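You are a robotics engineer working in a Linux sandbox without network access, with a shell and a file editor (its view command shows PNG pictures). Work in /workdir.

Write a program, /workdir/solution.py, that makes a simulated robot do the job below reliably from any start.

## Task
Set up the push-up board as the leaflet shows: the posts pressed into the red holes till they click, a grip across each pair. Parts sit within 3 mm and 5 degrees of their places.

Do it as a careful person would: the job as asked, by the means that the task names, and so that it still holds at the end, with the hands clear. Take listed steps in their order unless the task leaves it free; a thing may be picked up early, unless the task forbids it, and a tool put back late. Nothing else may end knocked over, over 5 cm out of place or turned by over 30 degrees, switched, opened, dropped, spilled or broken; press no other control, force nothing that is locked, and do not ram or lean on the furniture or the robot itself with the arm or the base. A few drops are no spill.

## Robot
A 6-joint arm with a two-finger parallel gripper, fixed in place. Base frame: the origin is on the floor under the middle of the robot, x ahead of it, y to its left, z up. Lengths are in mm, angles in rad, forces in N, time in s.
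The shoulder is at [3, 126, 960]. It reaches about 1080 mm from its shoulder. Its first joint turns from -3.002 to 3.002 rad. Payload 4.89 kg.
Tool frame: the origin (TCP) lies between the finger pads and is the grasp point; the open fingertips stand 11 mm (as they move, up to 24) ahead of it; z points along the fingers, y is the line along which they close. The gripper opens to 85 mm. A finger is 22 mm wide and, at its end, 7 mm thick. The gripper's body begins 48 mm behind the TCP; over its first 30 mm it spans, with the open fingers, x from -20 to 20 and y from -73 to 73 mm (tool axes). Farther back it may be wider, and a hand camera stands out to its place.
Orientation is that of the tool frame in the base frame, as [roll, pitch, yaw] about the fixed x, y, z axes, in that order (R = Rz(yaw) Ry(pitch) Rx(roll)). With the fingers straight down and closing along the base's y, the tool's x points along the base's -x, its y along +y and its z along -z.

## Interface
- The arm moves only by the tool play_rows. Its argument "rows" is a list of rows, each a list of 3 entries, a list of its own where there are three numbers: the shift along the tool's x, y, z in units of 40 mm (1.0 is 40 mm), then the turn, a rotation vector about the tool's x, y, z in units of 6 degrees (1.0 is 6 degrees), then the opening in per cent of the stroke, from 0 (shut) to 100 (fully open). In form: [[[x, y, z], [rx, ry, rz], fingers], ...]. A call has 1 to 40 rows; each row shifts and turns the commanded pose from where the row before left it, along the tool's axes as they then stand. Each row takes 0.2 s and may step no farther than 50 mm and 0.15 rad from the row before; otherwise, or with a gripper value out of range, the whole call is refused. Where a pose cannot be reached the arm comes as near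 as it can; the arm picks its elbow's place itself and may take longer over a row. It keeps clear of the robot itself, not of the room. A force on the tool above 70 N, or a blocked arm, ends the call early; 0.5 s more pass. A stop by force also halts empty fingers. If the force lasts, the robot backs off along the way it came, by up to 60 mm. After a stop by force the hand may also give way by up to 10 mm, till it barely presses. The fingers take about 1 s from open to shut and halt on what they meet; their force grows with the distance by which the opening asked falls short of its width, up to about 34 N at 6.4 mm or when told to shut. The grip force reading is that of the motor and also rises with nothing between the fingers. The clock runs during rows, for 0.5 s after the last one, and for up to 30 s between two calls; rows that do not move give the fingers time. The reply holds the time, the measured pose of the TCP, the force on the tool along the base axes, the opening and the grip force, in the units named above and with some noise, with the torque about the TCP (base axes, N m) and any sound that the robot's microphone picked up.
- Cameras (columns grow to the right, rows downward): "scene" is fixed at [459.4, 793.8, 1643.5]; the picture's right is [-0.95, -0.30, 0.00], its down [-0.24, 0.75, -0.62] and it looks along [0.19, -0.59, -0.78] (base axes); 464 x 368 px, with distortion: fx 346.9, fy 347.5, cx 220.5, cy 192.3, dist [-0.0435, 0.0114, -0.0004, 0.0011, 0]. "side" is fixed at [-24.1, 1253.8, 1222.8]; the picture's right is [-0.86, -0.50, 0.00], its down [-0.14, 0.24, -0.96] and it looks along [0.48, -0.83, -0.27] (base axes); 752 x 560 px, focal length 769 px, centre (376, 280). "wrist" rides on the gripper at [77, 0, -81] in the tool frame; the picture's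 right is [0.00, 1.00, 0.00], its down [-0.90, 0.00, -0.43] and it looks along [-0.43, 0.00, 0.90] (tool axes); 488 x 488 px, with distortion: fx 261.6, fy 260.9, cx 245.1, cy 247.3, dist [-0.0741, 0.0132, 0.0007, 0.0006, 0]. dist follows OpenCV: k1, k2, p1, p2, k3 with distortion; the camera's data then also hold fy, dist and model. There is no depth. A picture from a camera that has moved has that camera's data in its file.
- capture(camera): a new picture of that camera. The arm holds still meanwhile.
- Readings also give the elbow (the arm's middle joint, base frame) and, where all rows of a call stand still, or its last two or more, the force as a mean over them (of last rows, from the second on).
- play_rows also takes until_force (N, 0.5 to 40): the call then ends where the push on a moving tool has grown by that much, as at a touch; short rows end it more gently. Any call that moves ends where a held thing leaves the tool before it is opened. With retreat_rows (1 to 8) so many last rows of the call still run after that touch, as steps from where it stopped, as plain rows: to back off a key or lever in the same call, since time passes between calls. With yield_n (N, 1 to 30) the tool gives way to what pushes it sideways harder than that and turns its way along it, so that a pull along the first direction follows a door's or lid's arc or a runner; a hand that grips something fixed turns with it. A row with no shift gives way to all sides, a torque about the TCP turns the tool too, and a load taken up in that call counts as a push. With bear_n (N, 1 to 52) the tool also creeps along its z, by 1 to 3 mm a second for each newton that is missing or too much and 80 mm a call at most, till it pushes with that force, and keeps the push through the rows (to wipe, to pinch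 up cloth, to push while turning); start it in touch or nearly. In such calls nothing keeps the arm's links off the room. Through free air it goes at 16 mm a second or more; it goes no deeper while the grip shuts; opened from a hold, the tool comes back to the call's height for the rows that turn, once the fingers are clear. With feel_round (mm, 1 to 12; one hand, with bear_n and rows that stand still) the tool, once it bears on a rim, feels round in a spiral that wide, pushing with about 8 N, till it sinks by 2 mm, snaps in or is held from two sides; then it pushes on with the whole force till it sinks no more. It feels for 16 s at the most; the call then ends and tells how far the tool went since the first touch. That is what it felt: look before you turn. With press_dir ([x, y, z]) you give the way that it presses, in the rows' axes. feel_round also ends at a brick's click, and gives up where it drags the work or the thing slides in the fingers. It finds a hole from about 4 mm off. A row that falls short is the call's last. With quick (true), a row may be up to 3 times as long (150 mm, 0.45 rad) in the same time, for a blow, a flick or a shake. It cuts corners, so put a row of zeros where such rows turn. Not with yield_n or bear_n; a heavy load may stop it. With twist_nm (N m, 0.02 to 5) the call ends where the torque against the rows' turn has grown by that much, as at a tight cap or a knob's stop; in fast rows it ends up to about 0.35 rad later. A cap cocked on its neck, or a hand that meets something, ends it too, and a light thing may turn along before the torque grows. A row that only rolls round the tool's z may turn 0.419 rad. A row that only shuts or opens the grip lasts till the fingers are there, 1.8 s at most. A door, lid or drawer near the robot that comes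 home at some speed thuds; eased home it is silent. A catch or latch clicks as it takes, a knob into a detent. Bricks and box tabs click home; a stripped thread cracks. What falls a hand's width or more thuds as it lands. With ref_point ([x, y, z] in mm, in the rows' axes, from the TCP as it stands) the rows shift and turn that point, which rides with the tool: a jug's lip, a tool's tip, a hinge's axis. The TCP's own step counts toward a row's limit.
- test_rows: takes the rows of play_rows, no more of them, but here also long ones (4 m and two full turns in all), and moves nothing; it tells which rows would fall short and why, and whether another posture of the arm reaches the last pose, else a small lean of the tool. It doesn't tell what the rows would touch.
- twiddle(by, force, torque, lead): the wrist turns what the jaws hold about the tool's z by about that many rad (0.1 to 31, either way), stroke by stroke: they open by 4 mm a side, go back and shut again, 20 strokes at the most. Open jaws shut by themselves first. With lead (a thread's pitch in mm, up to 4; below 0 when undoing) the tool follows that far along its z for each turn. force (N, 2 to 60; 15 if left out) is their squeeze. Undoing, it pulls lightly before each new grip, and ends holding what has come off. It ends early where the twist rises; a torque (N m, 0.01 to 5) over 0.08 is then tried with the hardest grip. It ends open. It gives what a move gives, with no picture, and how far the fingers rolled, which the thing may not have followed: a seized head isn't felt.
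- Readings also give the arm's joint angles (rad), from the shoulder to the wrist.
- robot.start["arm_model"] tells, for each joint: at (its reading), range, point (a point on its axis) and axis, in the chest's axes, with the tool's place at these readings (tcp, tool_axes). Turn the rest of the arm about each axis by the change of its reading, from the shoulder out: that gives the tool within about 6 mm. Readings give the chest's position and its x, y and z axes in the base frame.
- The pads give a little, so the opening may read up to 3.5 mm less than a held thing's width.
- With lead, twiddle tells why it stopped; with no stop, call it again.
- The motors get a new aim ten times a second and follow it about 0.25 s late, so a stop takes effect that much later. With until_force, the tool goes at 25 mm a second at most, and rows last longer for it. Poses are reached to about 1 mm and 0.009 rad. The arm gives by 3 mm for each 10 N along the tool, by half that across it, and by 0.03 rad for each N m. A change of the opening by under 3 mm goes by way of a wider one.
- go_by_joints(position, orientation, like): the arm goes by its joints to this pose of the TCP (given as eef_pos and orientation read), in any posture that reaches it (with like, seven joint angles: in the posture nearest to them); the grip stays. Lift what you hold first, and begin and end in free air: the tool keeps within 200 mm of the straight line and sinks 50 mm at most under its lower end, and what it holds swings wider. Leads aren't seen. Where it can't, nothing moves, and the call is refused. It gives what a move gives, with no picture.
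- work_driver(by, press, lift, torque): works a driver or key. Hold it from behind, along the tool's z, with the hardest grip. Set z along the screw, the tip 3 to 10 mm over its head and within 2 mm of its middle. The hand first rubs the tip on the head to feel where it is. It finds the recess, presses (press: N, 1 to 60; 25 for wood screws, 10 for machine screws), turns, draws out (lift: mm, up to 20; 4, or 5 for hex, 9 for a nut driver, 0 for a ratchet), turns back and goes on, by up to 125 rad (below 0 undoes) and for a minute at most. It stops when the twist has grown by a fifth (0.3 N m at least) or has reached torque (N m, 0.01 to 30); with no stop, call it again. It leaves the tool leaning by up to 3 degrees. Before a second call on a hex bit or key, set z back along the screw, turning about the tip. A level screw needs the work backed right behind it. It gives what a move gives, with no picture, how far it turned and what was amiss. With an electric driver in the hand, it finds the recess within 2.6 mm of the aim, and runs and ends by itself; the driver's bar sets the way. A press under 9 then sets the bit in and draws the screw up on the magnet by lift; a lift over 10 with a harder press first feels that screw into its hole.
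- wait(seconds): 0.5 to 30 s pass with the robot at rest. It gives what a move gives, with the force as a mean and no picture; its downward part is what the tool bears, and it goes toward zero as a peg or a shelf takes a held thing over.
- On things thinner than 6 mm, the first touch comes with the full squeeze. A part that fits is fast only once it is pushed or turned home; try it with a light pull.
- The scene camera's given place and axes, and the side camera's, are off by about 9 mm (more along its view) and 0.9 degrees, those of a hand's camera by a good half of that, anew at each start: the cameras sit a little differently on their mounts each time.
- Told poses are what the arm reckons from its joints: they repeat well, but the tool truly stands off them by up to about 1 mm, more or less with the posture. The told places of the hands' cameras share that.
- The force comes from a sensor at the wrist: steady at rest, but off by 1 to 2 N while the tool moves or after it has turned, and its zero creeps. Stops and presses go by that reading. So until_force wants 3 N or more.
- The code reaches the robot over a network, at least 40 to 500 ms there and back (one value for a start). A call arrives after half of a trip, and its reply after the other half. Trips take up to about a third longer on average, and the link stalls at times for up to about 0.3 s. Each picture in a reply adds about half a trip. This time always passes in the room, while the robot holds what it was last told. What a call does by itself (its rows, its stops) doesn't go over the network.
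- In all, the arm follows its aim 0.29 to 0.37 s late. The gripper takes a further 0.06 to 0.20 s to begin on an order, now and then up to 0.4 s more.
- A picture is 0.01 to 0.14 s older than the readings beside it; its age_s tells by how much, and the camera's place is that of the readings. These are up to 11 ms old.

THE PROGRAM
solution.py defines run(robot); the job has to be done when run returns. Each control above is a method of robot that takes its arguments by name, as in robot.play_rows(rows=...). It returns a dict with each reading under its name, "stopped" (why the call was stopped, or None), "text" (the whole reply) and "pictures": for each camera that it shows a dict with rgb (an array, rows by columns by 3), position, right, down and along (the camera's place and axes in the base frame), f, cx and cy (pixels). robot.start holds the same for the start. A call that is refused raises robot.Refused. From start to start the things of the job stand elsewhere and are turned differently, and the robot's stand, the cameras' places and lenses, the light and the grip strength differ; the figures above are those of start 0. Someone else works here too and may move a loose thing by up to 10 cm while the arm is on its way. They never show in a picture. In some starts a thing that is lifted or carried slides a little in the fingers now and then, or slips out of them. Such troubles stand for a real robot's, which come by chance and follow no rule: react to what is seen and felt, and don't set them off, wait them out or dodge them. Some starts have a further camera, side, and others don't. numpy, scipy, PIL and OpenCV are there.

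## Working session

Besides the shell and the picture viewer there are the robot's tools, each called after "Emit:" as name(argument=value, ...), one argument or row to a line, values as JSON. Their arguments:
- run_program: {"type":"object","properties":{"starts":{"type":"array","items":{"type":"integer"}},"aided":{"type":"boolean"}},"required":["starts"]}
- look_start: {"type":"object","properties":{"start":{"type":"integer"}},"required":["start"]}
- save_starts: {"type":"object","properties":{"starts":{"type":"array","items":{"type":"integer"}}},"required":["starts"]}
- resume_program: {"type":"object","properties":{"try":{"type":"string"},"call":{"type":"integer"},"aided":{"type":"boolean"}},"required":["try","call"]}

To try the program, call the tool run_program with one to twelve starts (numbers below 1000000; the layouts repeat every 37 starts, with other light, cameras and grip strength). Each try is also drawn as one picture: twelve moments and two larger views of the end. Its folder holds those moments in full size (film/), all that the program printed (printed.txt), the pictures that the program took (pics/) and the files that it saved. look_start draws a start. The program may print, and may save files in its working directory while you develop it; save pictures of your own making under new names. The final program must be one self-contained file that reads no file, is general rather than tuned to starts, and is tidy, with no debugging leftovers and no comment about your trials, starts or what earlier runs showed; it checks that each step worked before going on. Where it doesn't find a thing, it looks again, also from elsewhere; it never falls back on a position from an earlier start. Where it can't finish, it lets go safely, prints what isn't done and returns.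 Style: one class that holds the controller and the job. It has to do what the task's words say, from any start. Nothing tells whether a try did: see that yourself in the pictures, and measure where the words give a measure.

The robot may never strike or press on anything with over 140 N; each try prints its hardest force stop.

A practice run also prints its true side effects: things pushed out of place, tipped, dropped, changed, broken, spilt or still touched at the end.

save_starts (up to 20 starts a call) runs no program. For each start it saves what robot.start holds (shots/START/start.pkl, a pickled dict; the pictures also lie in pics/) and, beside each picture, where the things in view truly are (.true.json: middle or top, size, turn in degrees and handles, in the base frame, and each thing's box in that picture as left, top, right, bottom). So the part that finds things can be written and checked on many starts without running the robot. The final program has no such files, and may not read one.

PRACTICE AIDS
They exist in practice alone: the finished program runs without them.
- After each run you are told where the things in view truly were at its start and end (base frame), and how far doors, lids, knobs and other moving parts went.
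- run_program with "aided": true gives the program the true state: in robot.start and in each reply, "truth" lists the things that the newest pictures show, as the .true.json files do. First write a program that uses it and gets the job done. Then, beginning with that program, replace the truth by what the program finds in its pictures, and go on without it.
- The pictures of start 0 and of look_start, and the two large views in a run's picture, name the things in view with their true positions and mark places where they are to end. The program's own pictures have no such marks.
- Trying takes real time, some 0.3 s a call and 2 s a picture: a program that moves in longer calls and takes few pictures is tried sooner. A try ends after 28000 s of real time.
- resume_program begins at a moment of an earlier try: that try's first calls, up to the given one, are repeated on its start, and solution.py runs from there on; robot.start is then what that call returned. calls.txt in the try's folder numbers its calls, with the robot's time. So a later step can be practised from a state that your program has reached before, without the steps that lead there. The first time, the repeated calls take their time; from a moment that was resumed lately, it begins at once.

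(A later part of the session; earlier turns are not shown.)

Emit:
run_program(
  starts=[11,26,8,16,22,3,4,14,32,19,34,7],
  aided=true,
)

```text
start 11: the program ran to its end; ended at 24 s after 15 calls; force stops 0; side effects: none; picture: runs/006_start11/film.png
truly, at the start (base frame, mm): handle grip middle [437.0, -275.0, 757.0], turned 78.0 degrees; handle grip middle [746.0, -267.0, 757.0], turned 102.0 degrees; handle post middle [362.0, 430.0, 784.0], turned -115.0 degrees; handle post middle [392.0, 220.0, 784.0], turned 174.0 degrees; handle post middle [797.0, 369.0, 757.0], turned 66.0 degrees; handle post middle [712.0, 431.0, 757.0], turned 88.0 degrees; push-up board middle [530.0, 100.0, 752.0], turned -90.0 degrees
truly, at the end (base frame, mm): handle grip middle [437.0, -275.0, 757.0], turned 78.0 degrees; handle grip middle [746.0, -267.0, 757.0], turned 102.0 degrees; handle post middle [362.0, 430.0, 784.0], turned -115.0 degrees; handle post middle [392.0, 220.0, 784.0], turned 174.0 degrees; handle post middle [797.0, 369.0, 757.0], turned 66.0 degrees; handle post middle [712.0, 431.0, 757.0], turned 88.0 degrees; push-up board middle [530.0, 100.0, 752.0], turned -90.0 degrees
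truly, parts that move: light switch rocker turns from -7 (shut) to 7 (open) degrees: 7 at the start, 7 to 7 on the way, 7 at the end
 t 1.4 [350.1, 360.2, 1100.3] err [-0.3  0.   0.3] [0. 0. 0.] F [-0.4, -0.6, -0.7] M [0.08, -0.06, 0.0] open 85.1 0.0 stop None []
 t 3.4 [480.0, 199.4, 1150.2] err [ 0.  -0.6  0.2] [ 0.004  0.001 -0.   ] F [-0.8, 0.8, -0.6] M [-0.14, -0.13, 0.0] open 85.1 0.0 stop None []
 t 7.7 [469.4, -230.2, 1070.5] err [-0.6 -0.2  0.5] [ 0.001 -0.    -0.002] F [-0.1, 0.4, -0.6] M [-0.05, 0.0, 0.0] open 85.1 0.0 stop None []
 t 11.4 [459.6, 39.8, 1000.5] err [-0.4 -0.2  0.5] [ 0.003 -0.002 -0.   ] F [-1.3, 0.4, -1.5] M [-0.1, -0.13, 0.06] open 85.1 0.1 stop None []
 t 14.4 [419.8, 239.2, 1000.3] err [-0.2 -0.8  0.3] [-0.001  0.003 -0.006] F [0.5, -0.7, 0.4] M [0.09, 0.08, 0.02] open 85.1 0.0 stop None []
 t 17.1 [490.2, 439.9, 1049.8] err [ 0.2 -0.1 -0.2] [-0.006  0.002 -0.002] F [-0.2, 0.0, 0.1] M [0.01, -0.03, -0.01] open 85.1 0.0 stop None []
 t 20.9 [680.2, 439.3, 1070.2] err [ 0.2 -0.7  0.2] [ 0.002  0.007 -0.003] F [2.7, -0.1, 2.6] M [-0.02, 0.36, -0.02] open 85.1 0.1 stop None []
 t 23.7 [470.3, 399.3, 980.7] err [ 0.3 -0.7  0.7] [-0.003 -0.002 -0.001] F [2.7, 0.1, 3.6] M [-0.17, 0.37, 0.13] open 85.1 0.1 stop None []

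start 26: the program ran to its end; ended at 18 s after 15 calls; force stops 0; side effects: none; picture: runs/006_start26/film.png
truly, at the start (base frame, mm): handle grip middle [489.0, -340.0, 757.0], turned 142.0 degrees; handle grip middle [679.0, -236.0, 757.0], turned -106.0 degrees; handle post middle [363.0, 536.0, 784.0], turned -64.0 degrees; handle post middle [728.0, 536.0, 757.0], turned 118.0 degrees; handle post middle [377.0, 187.0, 784.0], turned -65.0 degrees; handle post middle [754.0, 361.0, 784.0], turned 102.0 degrees; push-up board middle [530.0, 150.0, 752.0], turned -90.0 degrees; leaflet middle [772.0, 84.0, 873.0], turned -97.0 degrees
truly, at the end (base frame, mm): handle grip middle [489.0, -340.0, 757.0], turned 142.0 degrees; handle grip middle [679.0, -236.0, 757.0], turned -106.0 degrees; handle post middle [363.0, 536.0, 784.0], turned -64.0 degrees; handle post middle [728.0, 536.0, 757.0], turned 118.0 degrees; handle post middle [377.0, 187.0, 784.0], turned -65.0 degrees; handle post middle [754.0, 361.0, 784.0], turned 102.0 degrees; push-up board middle [530.0, 150.0, 752.0], turned -90.0 degrees
truly, parts that move: light switch rocker turns from -7 (shut) to 7 (open) degrees: 7 at the start, 7 to 7 on the way, 7 at the end
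 t 1.3 [557.4, 62.7, 1100.6] err [-0.2  0.   0.6] [-0.    -0.002  0.   ] F [-0.9, 0.1, -0.1] M [-0.01, -0.12, -0.01] open 85.2 0.1 stop None []
 t 3.0 [479.4, 200.0, 1149.8] err [-0.6  0.  -0.2] [-0.001  0.    -0.   ] F [0.0, 0.0, 0.1] M [0.02, -0.01, -0.01] open 85.2 0.0 stop None []
 t 5.7 [470.1, -179.8, 1069.5] err [ 0.1  0.2 -0.5] [0.004 0.    0.   ] F [-0.5, 0.4, 0.1] M [-0.06, -0.06, -0.01] open 85.2 0.1 stop None []
 t 8.1 [460.2, 90.6, 999.8] err [ 0.2  0.6 -0.2] [-0.003 -0.002  0.004] F [-0.9, 1.2, -0.8] M [-0.17, -0.08, 0.08] open 85.2 0.2 stop None []
 t 10.6 [419.5, 290.7, 1000.1] err [-0.5  0.7  0.1] [-0.002 -0.     0.   ] F [0.3, -0.3, 0.4] M [0.05, 0.06, 0.01] open 85.2 0.0 stop None []
 t 12.5 [490.2, 490.6, 1050.4] err [0.2 0.6 0.4] [-0.002  0.005  0.   ] F [-0.9, 0.0, -0.9] M [0.01, -0.12, 0.0] open 85.2 0.1 stop None []
 t 15.8 [680.6, 490.0, 1070.5] err [0.6 0.  0.5] [-0.     0.002  0.   ] F [0.6, -4.9, 0.0] M [0.62, 0.08, 0.03] open 85.2 0.1 stop None []
 t 17.9 [469.8, 450.1, 980.9] err [-0.2  0.1  0.9] [ 0.002 -0.     0.001] F [0.9, -5.1, -0.5] M [0.67, 0.12, 0.08] open 85.2 0.0 stop None []

start 8: the program ran to its end; ended at 17 s after 15 calls; force stops 0; side effects: none; picture: runs/006_start8/film.png
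truly, at the start (base frame, mm): handle grip middle [547.0, -272.0, 757.0], turned 0.0 degrees; handle grip middle [604.0, -185.0, 757.0], turned -177.0 degrees; handle post middle [515.0, 488.0, 789.0], turned -90.0 degrees; handle post middle [837.0, 510.0, 784.0], turned -165.0 degrees; handle post middle [486.0, 372.0, 784.0], turned -127.0 degrees; handle post middle [453.0, 442.0, 784.0], turned 99.0 degrees; push-up board middle [630.0, 150.0, 752.0], turned -90.0 degrees; leaflet middle [901.0, 255.0, 873.0], turned -89.0 degrees
truly, at the end (base frame, mm): handle grip middle [547.0, -272.0, 757.0], turned 0.0 degrees; handle grip middle [604.0, -185.0, 757.0], turned -177.0 degrees; handle post middle [515.0, 488.0, 789.0], turned -90.0 degrees; handle post middle [837.0, 510.0, 784.0], turned -165.0 degrees; handle post middle [486.0, 372.0, 784.0], turned -127.0 degrees; handle post middle [453.0, 442.0, 784.0], turned 99.0 degrees; push-up board middle [630.0, 150.0, 752.0], turned -90.0 degrees; leaflet middle [901.0, 255.0, 873.0], turned -89.0 degrees
truly, parts that move: light switch rocker turns from -7 (shut) to 7 (open) degrees: 7 at the start, 7 to 7 on the way, 7 at the end
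 t 1.1 [518.9, 210.9, 1099.8] err [-0.4  0.3 -0.2] [0. 0. 0.] F [-0.7, -0.1, -1.1] M [0.0, -0.12, -0.01] open 85.0 0.1 stop None []
 t 2.1 [480.1, 199.3, 1150.3] err [ 0.1 -0.7  0.3] [ 0.002 -0.002 -0.001] F [-0.1, -0.3, -1.3] M [0.05, -0.01, -0.01] open 85.0 0.1 stop None []
 t 4.9 [569.6, -180.1, 1069.8] err [-0.4 -0.1 -0.2] [ 0.002  0.002 -0.001] F [-1.5, 0.5, -1.1] M [-0.07, -0.21, 0.01] open 85.0 0.1 stop None []
 t 7.1 [560.0, 90.7, 999.9] err [ 0.   0.7 -0.1] [-0.006  0.004  0.001] F [-1.5, -1.9, -1.5] M [0.19, -0.18, -0.03] open 85.0 0.0 stop None []
 t 9.4 [520.1, 290.6, 1000.1] err [0.1 0.6 0.1] [-0.002 -0.    -0.001] F [-0.4, 1.3, 0.0] M [-0.17, -0.05, -0.05] open 85.0 0.0 stop None []
 t 11.4 [590.2, 490.7, 1049.6] err [ 0.2  0.7 -0.4] [ 0.     0.003 -0.002] F [-0.6, 0.2, -0.9] M [-0.02, -0.08, -0.01] open 85.0 0.0 stop None []
 t 14.4 [755.9, 489.2, 1067.5] err [-24.1  -0.8  -2.5] [ 0.002 -0.005  0.195] F [-1.4, 4.1, 0.4] M [-0.53, -0.17, -0.06] open 85.0 0.0 stop None ['out of reach, approached as far as the arm can: row 11 (row 11: joint 3 at its end (1 is at the shoulder); short by 9.0 mm and 0.07 rad)']
 t 16.6 [557.4, 409.2, 976.1] err [-12.6 -40.8  -3.9] [ 0.006 -0.005  0.195] F [-0.3, 3.3, -0.7] M [-0.34, 0.0, -0.04] open 85.0 0.1 stop None []

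start 16: the program ran to its end; ended at 24 s after 15 calls; force stops 0; side effects: none; picture: runs/006_start16/film.png
truly, at the start (base frame, mm): handle grip middle [502.0, -288.0, 757.0], turned -160.0 degrees; handle grip middle [674.0, -176.0, 757.0], turned 156.0 degrees; handle post middle [870.0, 469.0, 784.0], turned -159.0 degrees; handle post middle [412.0, 437.0, 784.0], turned -6.0 degrees; handle post middle [410.0, 534.0, 784.0], turned 116.0 degrees; handle post middle [734.0, 500.0, 784.0], turned -154.0 degrees; push-up board middle [580.0, 200.0, 752.0], turned -90.0 degrees; leaflet middle [798.0, 170.0, 873.0], turned -91.0 degrees
truly, at the end (base frame, mm): handle grip middle [502.0, -288.0, 757.0], turned -160.0 degrees; handle grip middle [674.0, -176.0, 757.0], turned 156.0 degrees; handle post middle [870.0, 469.0, 784.0], turned -159.0 degrees; handle post middle [412.0, 437.0, 784.0], turned -6.0 degrees; handle post middle [410.0, 534.0, 784.0], turned 116.0 degrees; handle post middle [734.0, 500.0, 784.0], turned -154.0 degrees; push-up board middle [580.0, 200.0, 752.0], turned -90.0 degrees; leaflet middle [798.0, 170.0, 873.0], turned -91.0 degrees
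truly, parts that move: light switch rocker turns from -7 (shut) to 7 (open) degrees: 7 at the start, 7 to 7 on the way, 7 at the end
 t 1.3 [406.1, 234.6, 1100.1] err [-0.5  0.   0.1] [0. 0. 0.] F [0.0, 0.0, -0.7] M [0.0, 0.0, -0.01] open 85.1 0.0 stop None []
 t 2.9 [479.9, 199.6, 1149.9] err [-0.1 -0.4 -0.1] [0.002 0.002 0.002] F [0.0, 0.7, -0.2] M [-0.1, -0.01, 0.0] open 85.1 0.1 stop None []
 t 6.4 [519.6, -129.9, 1069.5] err [-0.4  0.1 -0.5] [ 0.002  0.002 -0.   ] F [-0.2, 0.3, -0.1] M [-0.06, -0.02, 0.0] open 85.1 0.0 stop None []
 t 9.6 [509.7, 140.7, 999.9] err [-0.3  0.7 -0.1] [-0.001 -0.001  0.   ] F [-0.7, -1.0, -0.2] M [0.15, -0.08, -0.05] open 85.1 0.1 stop None []
 t 12.9 [469.8, 340.4, 1000.2] err [-0.2  0.4  0.2] [-0.002 -0.    -0.001] F [1.0, 0.6, -0.1] M [-0.08, 0.12, -0.03] open 85.1 0.0 stop None []
 t 15.7 [540.2, 540.6, 1050.3] err [0.2 0.6 0.3] [-0.006  0.    -0.002] F [-0.1, -0.2, -0.4] M [0.02, -0.02, -0.01] open 85.1 0.1 stop None []
 t 19.8 [716.6, 539.3, 1067.9] err [-13.4  -0.7  -2.1] [-0.002 -0.006  0.104] F [1.2, 2.3, 0.5] M [-0.37, 0.21, -0.08] open 85.1 0.0 stop None ['out of reach, approached as far as the arm can: row 12 (row 12: joint 3 at its end (1 is at the shoulder); short by 14.0 mm and 0.105 rad)']
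 t 22.9 [511.5, 477.7, 977.8] err [ -8.5 -22.3  -2.2] [ 0.003 -0.01   0.103] F [1.2, 3.2, 0.7] M [-0.5, 0.21, -0.05] open 85.1 0.0 stop None []

start 22: the program ran to its end; ended at 17 s after 15 calls; force stops 0; side effects: none; picture: runs/006_start22/film.png
truly, at the start (base frame, mm): handle grip middle [424.0, -189.0, 757.0], turned 156.0 degrees; handle grip middle [681.0, -173.0, 757.0], turned 174.0 degrees; handle post middle [386.0, 232.0, 784.0], turned 47.0 degrees; handle post middle [387.0, 499.0, 784.0], turned 66.0 degrees; handle post middle [705.0, 511.0, 784.0], turned -88.0 degrees; handle post middle [715.0, 572.0, 784.0], turned -61.0 degrees; push-up board middle [530.0, 250.0, 752.0], turned -90.0 degrees; leaflet middle [780.0, 252.0, 873.0], turned -95.0 degrees
truly, at the end (base frame, mm): handle grip middle [424.0, -189.0, 757.0], turned 156.0 degrees; handle grip middle [681.0, -173.0, 757.0], turned 174.0 degrees; handle post middle [386.0, 232.0, 784.0], turned 47.0 degrees; handle post middle [387.0, 499.0, 784.0], turned 66.0 degrees; handle post middle [705.0, 511.0, 784.0], turned -88.0 degrees; handle post middle [715.0, 572.0, 784.0], turned -61.0 degrees; push-up board middle [530.0, 250.0, 752.0], turned -90.0 degrees; leaflet middle [780.0, 252.0, 873.0], turned -95.0 degrees
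truly, parts that move: light switch rocker turns from -7 (shut) to 7 (open) degrees: 7 at the start, 7 to 7 on the way, 7 at the end
 t 0.9 [449.2, 253.2, 1099.9] err [-0.3  0.3 -0.1] [ 0.    -0.002 -0.   ] F [0.3, 0.5, 0.2] M [-0.06, 0.04, -0.03] open 85.1 0.0 stop None []
 t 2.2 [479.7, 200.0, 1149.7] err [-0.3  0.  -0.3] [ 0.002 -0.002  0.002] F [-0.9, -0.4, 1.1] M [0.04, -0.12, -0.01] open 85.1 0.1 stop None []
 t 4.5 [470.0, -80.3, 1070.6] err [ 0.  -0.3  0.6] [ 0.004 -0.002  0.   ] F [0.0, -0.7, 0.4] M [0.09, 0.0, -0.02] open 85.1 0.0 stop None []
 t 6.8 [460.2, 190.3, 1000.1] err [0.2 0.3 0.1] [-0.005 -0.001  0.   ] F [0.7, -2.3, 0.7] M [0.29, 0.1, -0.16] open 85.1 0.2 stop None []
 t 9.2 [420.2, 390.1, 1000.4] err [0.2 0.1 0.4] [-0.004  0.    -0.006] F [-1.3, 0.1, 1.1] M [0.05, -0.16, -0.02] open 85.1 0.0 stop None []
 t 11.1 [490.5, 590.5, 1049.5] err [ 0.5  0.5 -0.5] [-0.006  0.    -0.002] F [-0.4, -1.1, 0.5] M [0.17, -0.04, -0.04] open 85.1 0.1 stop None []
 t 14.4 [672.2, 589.2, 1068.7] err [-7.8 -0.8 -1.3] [ 0.003 -0.001  0.064] F [-4.5, 3.2, 2.1] M [-0.36, -0.63, -0.05] open 85.1 0.1 stop None ['out of reach, approached as far as the arm can: row 12 (row 12: joint 3 at its end (1 is at the shoulder); short by 9.0 mm and 0.07 rad)']
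 t 16.7 [465.1, 536.4, 978.8] err [ -4.9 -13.6  -1.2] [ 0.    -0.003  0.063] F [-3.4, 2.9, 2.4] M [-0.4, -0.43, -0.18] open 85.1 0.0 stop None []

start 3: the program ran to its end; ended at 19 s after 15 calls; force stops 0; side effects: none; picture: runs/006_start3/film.png
truly, at the start (base frame, mm): handle grip middle [489.0, -141.0, 757.0], turned 123.0 degrees; handle grip middle [642.0, -181.0, 757.0], turned 61.0 degrees; handle post middle [380.0, 620.0, 784.0], turned -118.0 degrees; handle post middle [376.0, 409.0, 784.0], turned 70.0 degrees; handle post middle [808.0, 435.0, 784.0], turned -177.0 degrees; handle post middle [551.0, 631.0, 784.0], turned -177.0 degrees; push-up board middle [530.0, 250.0, 752.0], turned -90.0 degrees; leaflet middle [796.0, 124.0, 873.0], turned -93.0 degrees
truly, at the end (base frame, mm): handle grip middle [489.0, -141.0, 757.0], turned 123.0 degrees; handle grip middle [642.0, -181.0, 757.0], turned 61.0 degrees; handle post middle [380.0, 620.0, 784.0], turned -118.0 degrees; handle post middle [376.0, 409.0, 784.0], turned 70.0 degrees; handle post middle [808.0, 435.0, 784.0], turned -177.0 degrees; handle post middle [551.0, 631.0, 784.0], turned -177.0 degrees; push-up board middle [530.0, 250.0, 752.0], turned -90.0 degrees
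truly, parts that move: light switch rocker turns from -7 (shut) to 7 (open) degrees: 7 at the start, 7 to 7 on the way, 7 at the end
 t 0.9 [518.3, 151.0, 1100.5] err [0.1 0.5 0.5] [0. 0. 0.] F [-0.6, 0.2, -0.1] M [-0.01, -0.1, 0.0] open 85.1 0.0 stop None []
 t 2.4 [480.1, 200.4, 1149.9] err [ 0.1  0.4 -0.1] [-0.002 -0.     0.002] F [-0.6, 0.0, -0.3] M [-0.02, -0.1, 0.01] open 85.1 0.0 stop None []
 t 4.8 [470.2, -80.8, 1070.6] err [ 0.2 -0.8  0.6] [ 0.005 -0.    -0.001] F [-0.5, 0.9, 0.2] M [-0.13, -0.05, 0.01] open 85.1 0.1 stop None []
 t 7.4 [459.7, 190.9, 1000.3] err [-0.3  0.9  0.3] [0.    0.002 0.005] F [-0.8, 1.4, 1.5] M [-0.12, -0.12, 0.11] open 85.1 0.1 stop None []
 t 10.1 [419.4, 389.7, 1000.3] err [-0.6 -0.3  0.3] [0.002 0.002 0.004] F [-0.1, -1.1, 0.2] M [0.16, -0.04, 0.02] open 85.1 0.1 stop None []
 t 12.2 [489.2, 590.4, 1050.2] err [-0.8  0.4  0.2] [-0.004 -0.     0.002] F [-1.0, 0.6, 0.2] M [-0.09, -0.1, 0.01] open 85.1 0.0 stop None []
 t 15.7 [671.5, 589.9, 1069.5] err [-8.5 -0.1 -0.5] [ 0.005 -0.003  0.063] F [3.9, -5.3, -1.0] M [0.78, 0.42, -0.05] open 85.1 0.1 stop None ['out of reach, approached as far as the arm can: row 12 (row 12: joint 3 at its end (1 is at the shoulder); short by 9.0 mm and 0.07 rad)']
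 t 18.3 [464.2, 536.0, 978.7] err [ -5.8 -14.   -1.3] [0.002 0.    0.064] F [3.7, -5.2, -1.6] M [0.81, 0.39, 0.08] open 85.1 0.1 stop None []

start 4: the program ran to its end; ended at 23 s after 15 calls; force stops 0; side effects: none; picture: runs/006_start4/film.png
truly, at the start (base frame, mm): handle grip middle [529.0, -298.0, 757.0], turned -104.0 degrees; handle grip middle [680.0, -364.0, 757.0], turned 121.0 degrees; handle post middle [474.0, 170.0, 784.0], turned 108.0 degrees; handle post middle [800.0, 407.0, 784.0], turned -159.0 degrees; handle post middle [468.0, 374.0, 784.0], turned -136.0 degrees; handle post middle [707.0, 474.0, 784.0], turned 138.0 degrees; push-up board middle [630.0, 100.0, 752.0], turned -90.0 degrees; leaflet middle [877.0, 112.0, 873.0], turned -90.0 degrees
truly, at the end (base frame, mm): handle grip middle [529.0, -298.0, 757.0], turned -104.0 degrees; handle grip middle [680.0, -364.0, 757.0], turned 121.0 degrees; handle post middle [474.0, 170.0, 784.0], turned 108.0 degrees; handle post middle [800.0, 407.0, 784.0], turned -159.0 degrees; handle post middle [468.0, 374.0, 784.0], turned -136.0 degrees; handle post middle [707.0, 474.0, 784.0], turned 138.0 degrees; push-up board middle [630.0, 100.0, 752.0], turned -90.0 degrees; leaflet middle [877.0, 112.0, 873.0], turned -90.0 degrees
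 t 1.4 [600.0, -197.6, 1100.1] err [-0.1  0.6  0.1] [-0.002 -0.    -0.   ] F [-0.1, 0.5, -0.6] M [-0.07, -0.03, 0.0] open 85.2 0.0 stop None []
 t 4.3 [480.0, 200.5, 1149.6] err [ 0.   0.5 -0.4] [-0.006 -0.     0.001] F [-0.7, 0.0, -0.4] M [0.0, -0.08, 0.01] open 85.2 0.1 stop None []
 t 7.9 [570.5, -230.6, 1069.7] err [ 0.5 -0.6 -0.3] [-0.001 -0.     0.001] F [-0.2, 0.5, -0.2] M [-0.06, -0.01, 0.0] open 85.2 0.1 stop None []
 t 10.8 [559.8, 40.8, 999.7] err [-0.2  0.8 -0.3] [-0.003 -0.002 -0.003] F [0.1, -1.8, -1.3] M [0.18, 0.05, -0.01] open 85.2 0.0 stop None []
 t 13.7 [520.5, 240.0, 1000.1] err [0.5 0.  0.1] [-0.006  0.001 -0.002] F [0.0, 0.5, 0.7] M [-0.07, 0.02, -0.06] open 85.2 0.0 stop None []
 t 16.2 [589.8, 440.4, 1050.0] err [-0.2  0.4  0. ] [-0.002 -0.003  0.004] F [0.0, 0.1, 0.1] M [-0.01, 0.0, 0.0] open 85.2 0.0 stop None []
 t 20.0 [780.2, 440.1, 1070.2] err [0.2 0.1 0.2] [-0.002 -0.001 -0.005] F [-0.7, 2.2, 3.1] M [-0.39, -0.04, -0.19] open 85.2 0.1 stop None []
 t 22.6 [570.0, 399.9, 980.2] err [ 0.  -0.1  0.2] [-0.    -0.005 -0.003] F [-0.2, 2.7, 3.9] M [-0.59, 0.03, -0.16] open 85.2 0.1 stop None []

start 14: the program ran to its end; ended at 17 s after 15 calls; force stops 0; side effects: none; picture: runs/006_start14/film.png
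truly, at the start (base frame, mm): handle grip middle [560.0, -166.0, 757.0], turned 28.0 degrees; handle grip middle [790.0, -138.0, 757.0], turned -3.0 degrees; handle post middle [454.0, 576.0, 784.0], turned 138.0 degrees; handle post middle [474.0, 264.0, 784.0], turned -125.0 degrees; handle post middle [490.0, 345.0, 784.0], turned -16.0 degrees; handle post middle [479.0, 424.0, 784.0], turned -142.0 degrees; light switch rocker middle [650.0, -386.0, 1143.0], turned to 7.0 degrees (shut -7.0, open 7.0)
truly, at the end (base frame, mm): handle grip middle [560.0, -166.0, 757.0], turned 28.0 degrees; handle grip middle [790.0, -138.0, 757.0], turned -3.0 degrees; handle post middle [454.0, 576.0, 784.0], turned 138.0 degrees; handle post middle [474.0, 264.0, 784.0], turned -125.0 degrees; handle post middle [490.0, 345.0, 784.0], turned -16.0 degrees; handle post middle [479.0, 424.0, 784.0], turned -142.0 degrees; push-up board middle [630.0, 250.0, 752.0], turned -90.0 degrees; leaflet middle [850.0, 277.0, 873.0], turned -89.0 degrees
truly, parts that move: light switch rocker turns from -7 (shut) to 7 (open) degrees: 7 at the start, 7 to 7 on the way, 7 at the end
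 t 1.5 [411.2, -135.6, 1100.2] err [ 0.2 -0.1  0.2] [0. 0. 0.] F [-0.2, -0.5, 0.0] M [0.07, -0.02, -0.01] open 85.3 0.0 stop None []
 t 4.0 [479.7, 199.8, 1149.8] err [-0.3 -0.2 -0.2] [-0.002  0.    -0.001] F [-0.5, -0.9, 0.1] M [0.12, -0.09, 0.01] open 85.3 0.0 stop None []
 t 6.3 [570.6, -81.0, 1070.1] err [ 0.6 -1.   0.1] [ 0.002 -0.    -0.001] F [-0.8, -0.3, -0.1] M [0.03, -0.1, 0.0] open 85.3 0.1 stop None []
 t 8.5 [560.1, 190.1, 1000.2] err [0.1 0.1 0.2] [-0.002  0.001  0.   ] F [-0.6, -1.1, 1.9] M [0.18, -0.2, -0.02] open 85.3 0.1 stop None []
 t 11.0 [520.2, 389.4, 1000.5] err [ 0.2 -0.6  0.5] [0.002 0.002 0.001] F [-0.5, -0.2, 0.4] M [0.04, -0.05, 0.0] open 85.3 0.1 stop None []
 t 13.0 [590.4, 589.9, 1049.4] err [ 0.4 -0.1 -0.6] [0.002 0.002 0.002] F [-0.7, -0.4, 0.0] M [0.06, -0.11, -0.01] open 85.3 0.1 stop None []
 t 15.0 [677.7, 589.4, 1058.7] err [-102.3   -0.6  -11.3] [ 0.002 -0.003  0.845] F [-2.3, -0.1, -2.2] M [0.05, -0.24, -0.03] open 85.3 0.0 stop None ['out of reach, approached as far as the arm can: row 6 (row 6: joint 3 at its end (1 is at the shoulder); short by 8.0 mm and 0.052 rad)']
 t 17.2 [567.8, 405.1, 968.6] err [  -2.2 -144.9  -11.4] [ 0.003 -0.008  0.84 ] F [-2.8, -0.6, -2.9] M [0.16, -0.19, -0.11] open 85.3 0.0 stop None []

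start 32: the program ran to its end; ended at 21 s after 15 calls; force stops 0; side effects: none; picture: runs/006_start32/film.png
truly, at the start (base frame, mm): handle grip middle [650.0, -422.0, 757.0], turned -128.0 degrees; handle grip middle [751.0, -276.0, 757.0], turned -3.0 degrees; handle post middle [464.0, 477.0, 784.0], turned 131.0 degrees; handle post middle [474.0, 273.0, 784.0], turned -51.0 degrees; handle post middle [478.0, 120.0, 784.0], turned 42.0 degrees; handle post middle [779.0, 464.0, 784.0], turned -23.0 degrees; push-up board middle [630.0, 100.0, 752.0], turned -90.0 degrees
truly, at the end (base frame, mm): handle grip middle [650.0, -422.0, 757.0], turned -128.0 degrees; handle grip middle [751.0, -276.0, 757.0], turned -3.0 degrees; handle post middle [464.0, 477.0, 784.0], turned 131.0 degrees; handle post middle [474.0, 273.0, 784.0], turned -51.0 degrees; handle post middle [478.0, 120.0, 784.0], turned 42.0 degrees; handle post middle [779.0, 464.0, 784.0], turned -23.0 degrees; push-up board middle [630.0, 100.0, 752.0], turned -90.0 degrees
truly, parts that move: light switch rocker turns from -7 (shut) to 7 (open) degrees: 7 at the start, 7 to 7 on the way, 7 at the end
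 t 1.2 [425.9, 264.8, 1100.0] err [-0.4  0.   0. ] [0. 0. 0.] F [-0.6, 0.3, -0.2] M [-0.05, -0.07, -0.01] open 85.1 0.1 stop None []
 t 2.7 [479.9, 199.5, 1149.7] err [-0.1 -0.5 -0.3] [0.002 0.002 0.   ] F [-0.3, 0.1, 0.2] M [-0.03, -0.05, -0.01] open 85.1 0.1 stop None []
 t 6.2 [568.9, -230.7, 1070.3] err [-1.1 -0.7  0.3] [0.002 0.    0.   ] F [-0.1, 0.4, -0.2] M [-0.07, -0.02, 0.01] open 85.1 0.0 stop None []
 t 9.0 [560.0, 40.3, 1000.0] err [0.  0.3 0. ] [-0.006  0.004 -0.005] F [-0.3, -1.0, -0.2] M [0.13, -0.07, -0.01] open 85.1 0.1 stop None []
 t 11.8 [519.8, 240.1, 1000.1] err [-0.2  0.1  0.1] [-0.001  0.    -0.001] F [0.1, 1.1, -0.3] M [-0.16, 0.02, -0.04] open 85.1 0.1 stop None []
 t 14.2 [590.1, 439.8, 1049.5] err [ 0.1 -0.2 -0.5] [-0.005  0.    -0.004] F [0.0, 0.1, -0.2] M [0.01, -0.01, 0.01] open 85.1 0.2 stop None []
 t 17.9 [780.1, 439.9, 1069.8] err [ 0.1 -0.1 -0.2] [-0.     0.001  0.001] F [1.8, 3.5, -0.2] M [-0.53, 0.34, -0.02] open 85.1 0.1 stop None []
 t 20.4 [569.7, 400.3, 980.3] err [-0.3  0.3  0.3] [-0.003 -0.002 -0.003] F [2.3, 2.8, 0.5] M [-0.42, 0.38, 0.11] open 85.1 0.0 stop None []

start 19: the program ran to its end; ended at 18 s after 15 calls; force stops 0; side effects: none; picture: runs/006_start19/film.png
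truly, at the start (base frame, mm): handle grip middle [435.0, -74.0, 757.0], turned 75.0 degrees; handle grip middle [681.0, -174.0, 757.0], turned 7.0 degrees; handle post middle [414.0, 664.0, 784.0], turned 43.0 degrees; handle post middle [798.0, 540.0, 784.0], turned -146.0 degrees; handle post middle [545.0, 683.0, 784.0], turned 102.0 degrees; handle post middle [835.0, 636.0, 784.0], turned -103.0 degrees; push-up board middle [580.0, 300.0, 752.0], turned -90.0 degrees; leaflet middle [847.0, 261.0, 873.0], turned -91.0 degrees
truly, at the end (base frame, mm): handle grip middle [435.0, -74.0, 757.0], turned 75.0 degrees; handle grip middle [681.0, -174.0, 757.0], turned 7.0 degrees; handle post middle [414.0, 664.0, 784.0], turned 43.0 degrees; handle post middle [798.0, 540.0, 784.0], turned -146.0 degrees; handle post middle [545.0, 683.0, 784.0], turned 102.0 degrees; handle post middle [835.0, 636.0, 784.0], turned -103.0 degrees; push-up board middle [580.0, 300.0, 752.0], turned -90.0 degrees; leaflet middle [847.0, 261.0, 873.0], turned -91.0 degrees
truly, parts that move: light switch rocker turns from -7 (shut) to 7 (open) degrees: 7 at the start, 7 to 7 on the way, 7 at the end
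 t 1.4 [606.6, 89.9, 1099.5] err [-0.3 -0.1 -0.5] [-0.    -0.001 -0.   ] F [0.0, 0.3, -0.4] M [-0.07, 0.02, -0.02] open 85.1 0.0 stop None []
 t 3.1 [479.5, 200.2, 1149.7] err [-0.5  0.2 -0.3] [-0.002 -0.004 -0.   ] F [0.4, -0.1, 0.0] M [0.0, 0.08, -0.02] open 85.1 0.0 stop None []
 t 5.5 [519.8, -29.8, 1070.5] err [-0.2  0.2  0.5] [0.002 0.    0.001] F [0.0, 0.0, 0.4] M [-0.02, 0.02, -0.01] open 85.1 0.1 stop None []
 t 8.1 [509.8, 240.4, 1000.4] err [-0.2  0.4  0.4] [-0.004  0.    -0.001] F [-0.9, 0.0, -0.5] M [0.0, -0.11, 0.01] open 85.1 0.1 stop None []
 t 10.9 [470.2, 439.8, 1000.1] err [ 0.2 -0.2  0.1] [ 0.002  0.    -0.001] F [1.3, -1.7, 0.4] M [0.22, 0.19, 0.02] open 85.1 0.0 stop None []
 t 13.1 [540.8, 640.3, 1049.9] err [ 0.8  0.3 -0.1] [-0.001 -0.002 -0.004] F [0.2, -0.5, 0.4] M [0.06, 0.03, -0.01] open 85.1 0.1 stop None []
 t 15.5 [626.6, 639.3, 1059.5] err [-103.4   -0.7  -10.5] [ 0.    -0.007  0.853] F [2.0, -2.1, 1.2] M [0.29, 0.29, -0.03] open 85.1 0.1 stop None ['out of reach, approached as far as the arm can: row 6 (row 6: joint 3 at its end (1 is at the shoulder); short by 9.0 mm and 0.07 rad)']
 t 18.1 [518.3, 455.3, 967.9] err [  -1.7 -144.7  -12.1] [ 0.006 -0.009  0.849] F [2.3, -2.3, 1.3] M [0.27, 0.31, -0.03] open 85.1 0.0 stop None []

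start 34: the program ran to its end; ended at 25 s after 15 calls; force stops 0; side effects: none; picture: runs/006_start34/film.png
truly, at the start (base frame, mm): handle grip middle [493.0, -180.0, 757.0], turned 63.0 degrees; handle grip middle [788.0, -143.0, 757.0], turned -163.0 degrees; handle post middle [784.0, 497.0, 784.0], turned -149.0 degrees; handle post middle [535.0, 538.0, 789.0], turned -90.0 degrees; handle post middle [422.0, 379.0, 784.0], turned -94.0 degrees; handle post middle [723.0, 568.0, 784.0], turned 165.0 degrees; push-up board middle [580.0, 200.0, 752.0], turned -90.0 degrees
truly, at the end (base frame, mm): handle grip middle [493.0, -180.0, 757.0], turned 63.0 degrees; handle grip middle [788.0, -143.0, 757.0], turned -163.0 degrees; handle post middle [784.0, 497.0, 784.0], turned -149.0 degrees; handle post middle [535.0, 538.0, 789.0], turned -90.0 degrees; handle post middle [422.0, 379.0, 784.0], turned -94.0 degrees; handle post middle [723.0, 568.0, 784.0], turned 165.0 degrees; push-up board middle [580.0, 200.0, 752.0], turned -90.0 degrees; leaflet middle [808.0, 228.0, 873.0], turned -87.0 degrees
truly, parts that move: light switch rocker turns from -7 (shut) to 7 (open) degrees: 7 at the start, 7 to 7 on the way, 7 at the end
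 t 1.1 [429.7, 456.3, 1099.8] err [-0.2  0.1 -0.2] [0. 0. 0.] F [-0.4, -0.4, -0.5] M [0.06, -0.06, -0.01] open 85.2 0.0 stop None []
 t 3.5 [479.1, 200.0, 1150.0] err [-0.9  0.   0. ] [ 0.002  0.002 -0.   ] F [-0.9, -0.3, -0.2] M [0.03, -0.11, 0.0] open 85.2 0.0 stop None []
 t 6.8 [519.9, -129.5, 1069.7] err [-0.1  0.5 -0.3] [ 0.004  0.002 -0.   ] F [-0.3, -0.1, -0.2] M [0.0, -0.03, 0.01] open 85.2 0.1 stop None []
 t 9.9 [510.1, 140.9, 999.9] err [ 0.1  0.9 -0.1] [-0.005 -0.001  0.005] F [-1.3, -0.4, 0.5] M [0.05, -0.22, 0.02] open 85.2 0.0 stop None []
 t 13.3 [469.4, 340.6, 1000.4] err [-0.6  0.6  0.4] [-0.     0.001 -0.001] F [0.7, -0.1, -0.2] M [0.05, 0.08, -0.01] open 85.2 0.1 stop None []
 t 16.1 [539.1, 540.6, 1050.0] err [-0.9  0.6  0. ] [-0.002 -0.001 -0.002] F [1.0, -0.3, 0.3] M [0.06, 0.11, -0.01] open 85.2 0.1 stop None []
 t 20.5 [715.8, 539.6, 1068.0] err [-14.2  -0.4  -2. ] [ 0.002 -0.006  0.104] F [1.4, -1.0, -0.1] M [0.21, 0.24, 0.01] open 85.2 0.2 stop None ['out of reach, approached as far as the arm can: row 12 (row 12: joint 3 at its end (1 is at the shoulder); short by 14.0 mm and 0.105 rad)']
 t 23.7 [511.5, 477.9, 978.4] err [ -8.5 -22.1  -1.6] [ 0.007 -0.005  0.101] F [2.1, -1.3, 0.3] M [0.21, 0.36, 0.09] open 85.2 0.0 stop None []

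start 7: the program ran to its end; ended at 18 s after 15 calls; force stops 0; side effects: none; picture: runs/006_start7/film.png
truly, at the start (base frame, mm): handle grip middle [565.0, -286.0, 757.0], turned 149.0 degrees; handle grip middle [724.0, -245.0, 757.0], turned -134.0 degrees; handle post middle [578.0, 534.0, 784.0], turned 112.0 degrees; handle post middle [532.0, 394.0, 784.0], turned -8.0 degrees; handle post middle [960.0, 358.0, 784.0], turned -59.0 degrees; handle post middle [734.0, 524.0, 784.0], turned -113.0 degrees; push-up board middle [680.0, 150.0, 752.0], turned -90.0 degrees; leaflet middle [930.0, 61.0, 873.0], turned -91.0 degrees
truly, at the end (base frame, mm): handle grip middle [565.0, -286.0, 757.0], turned 149.0 degrees; handle grip middle [724.0, -245.0, 757.0], turned -134.0 degrees; handle post middle [578.0, 534.0, 784.0], turned 112.0 degrees; handle post middle [532.0, 394.0, 784.0], turned -8.0 degrees; handle post middle [960.0, 358.0, 784.0], turned -59.0 degrees; handle post middle [734.0, 524.0, 784.0], turned -113.0 degrees; push-up board middle [680.0, 150.0, 752.0], turned -90.0 degrees; leaflet middle [930.0, 61.0, 873.0], turned -91.0 degrees
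truly, parts that move: light switch rocker turns from -7 (shut) to 7 (open) degrees: 7 at the start, 7 to 7 on the way, 7 at the end
 t 1.1 [557.4, 56.1, 1099.9] err [ 0.   0.1 -0.1] [ 0.    -0.001  0.   ] F [0.0, 0.1, -0.5] M [-0.01, -0.01, -0.01] open 85.3 0.0 stop None []
 t 2.6 [480.4, 199.6, 1150.3] err [ 0.4 -0.4  0.3] [ 0.    -0.003  0.   ] F [-0.1, 0.1, -0.3] M [0.0, 0.0, 0.0] open 85.3 0.0 stop None []
 t 5.6 [619.9, -180.6, 1070.1] err [-0.1 -0.6  0.1] [ 0.004 -0.003  0.   ] F [-0.2, 1.0, -0.1] M [-0.13, -0.02, -0.01] open 85.3 0.1 stop None []
 t 8.1 [610.5, 90.1, 999.8] err [ 0.5  0.1 -0.2] [ 0.002  0.001 -0.001] F [0.5, 1.7, 0.6] M [-0.16, 0.02, 0.13] open 85.3 0.2 stop None []
 t 10.6 [570.6, 289.9, 1000.3] err [ 0.6 -0.1  0.3] [ 0.     0.003 -0.003] F [-0.2, -0.4, -0.3] M [0.05, -0.05, -0.03] open 85.3 0.1 stop None []
 t 12.6 [641.2, 489.7, 1049.9] err [ 1.2 -0.3 -0.1] [-0.002  0.002  0.004] F [0.2, 0.2, 0.0] M [-0.02, 0.02, -0.01] open 85.3 0.1 stop None []
 t 15.1 [758.9, 488.1, 1062.3] err [-71.1  -1.9  -7.7] [ 0.003 -0.003  0.589] F [0.1, 0.0, 1.0] M [-0.04, -0.02, -0.12] open 85.3 0.2 stop None ['out of reach, approached as far as the arm can: row 8 (row 8: joint 3 at its end (1 is at the shoulder); short by 9.0 mm and 0.07 rad)']
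 t 17.4 [606.2, 339.3, 971.9] err [ -13.8 -110.7   -8.1] [ 0.002 -0.006  0.589] F [1.0, 0.6, 1.8] M [-0.15, 0.07, -0.06] open 85.3 0.1 stop None []
```

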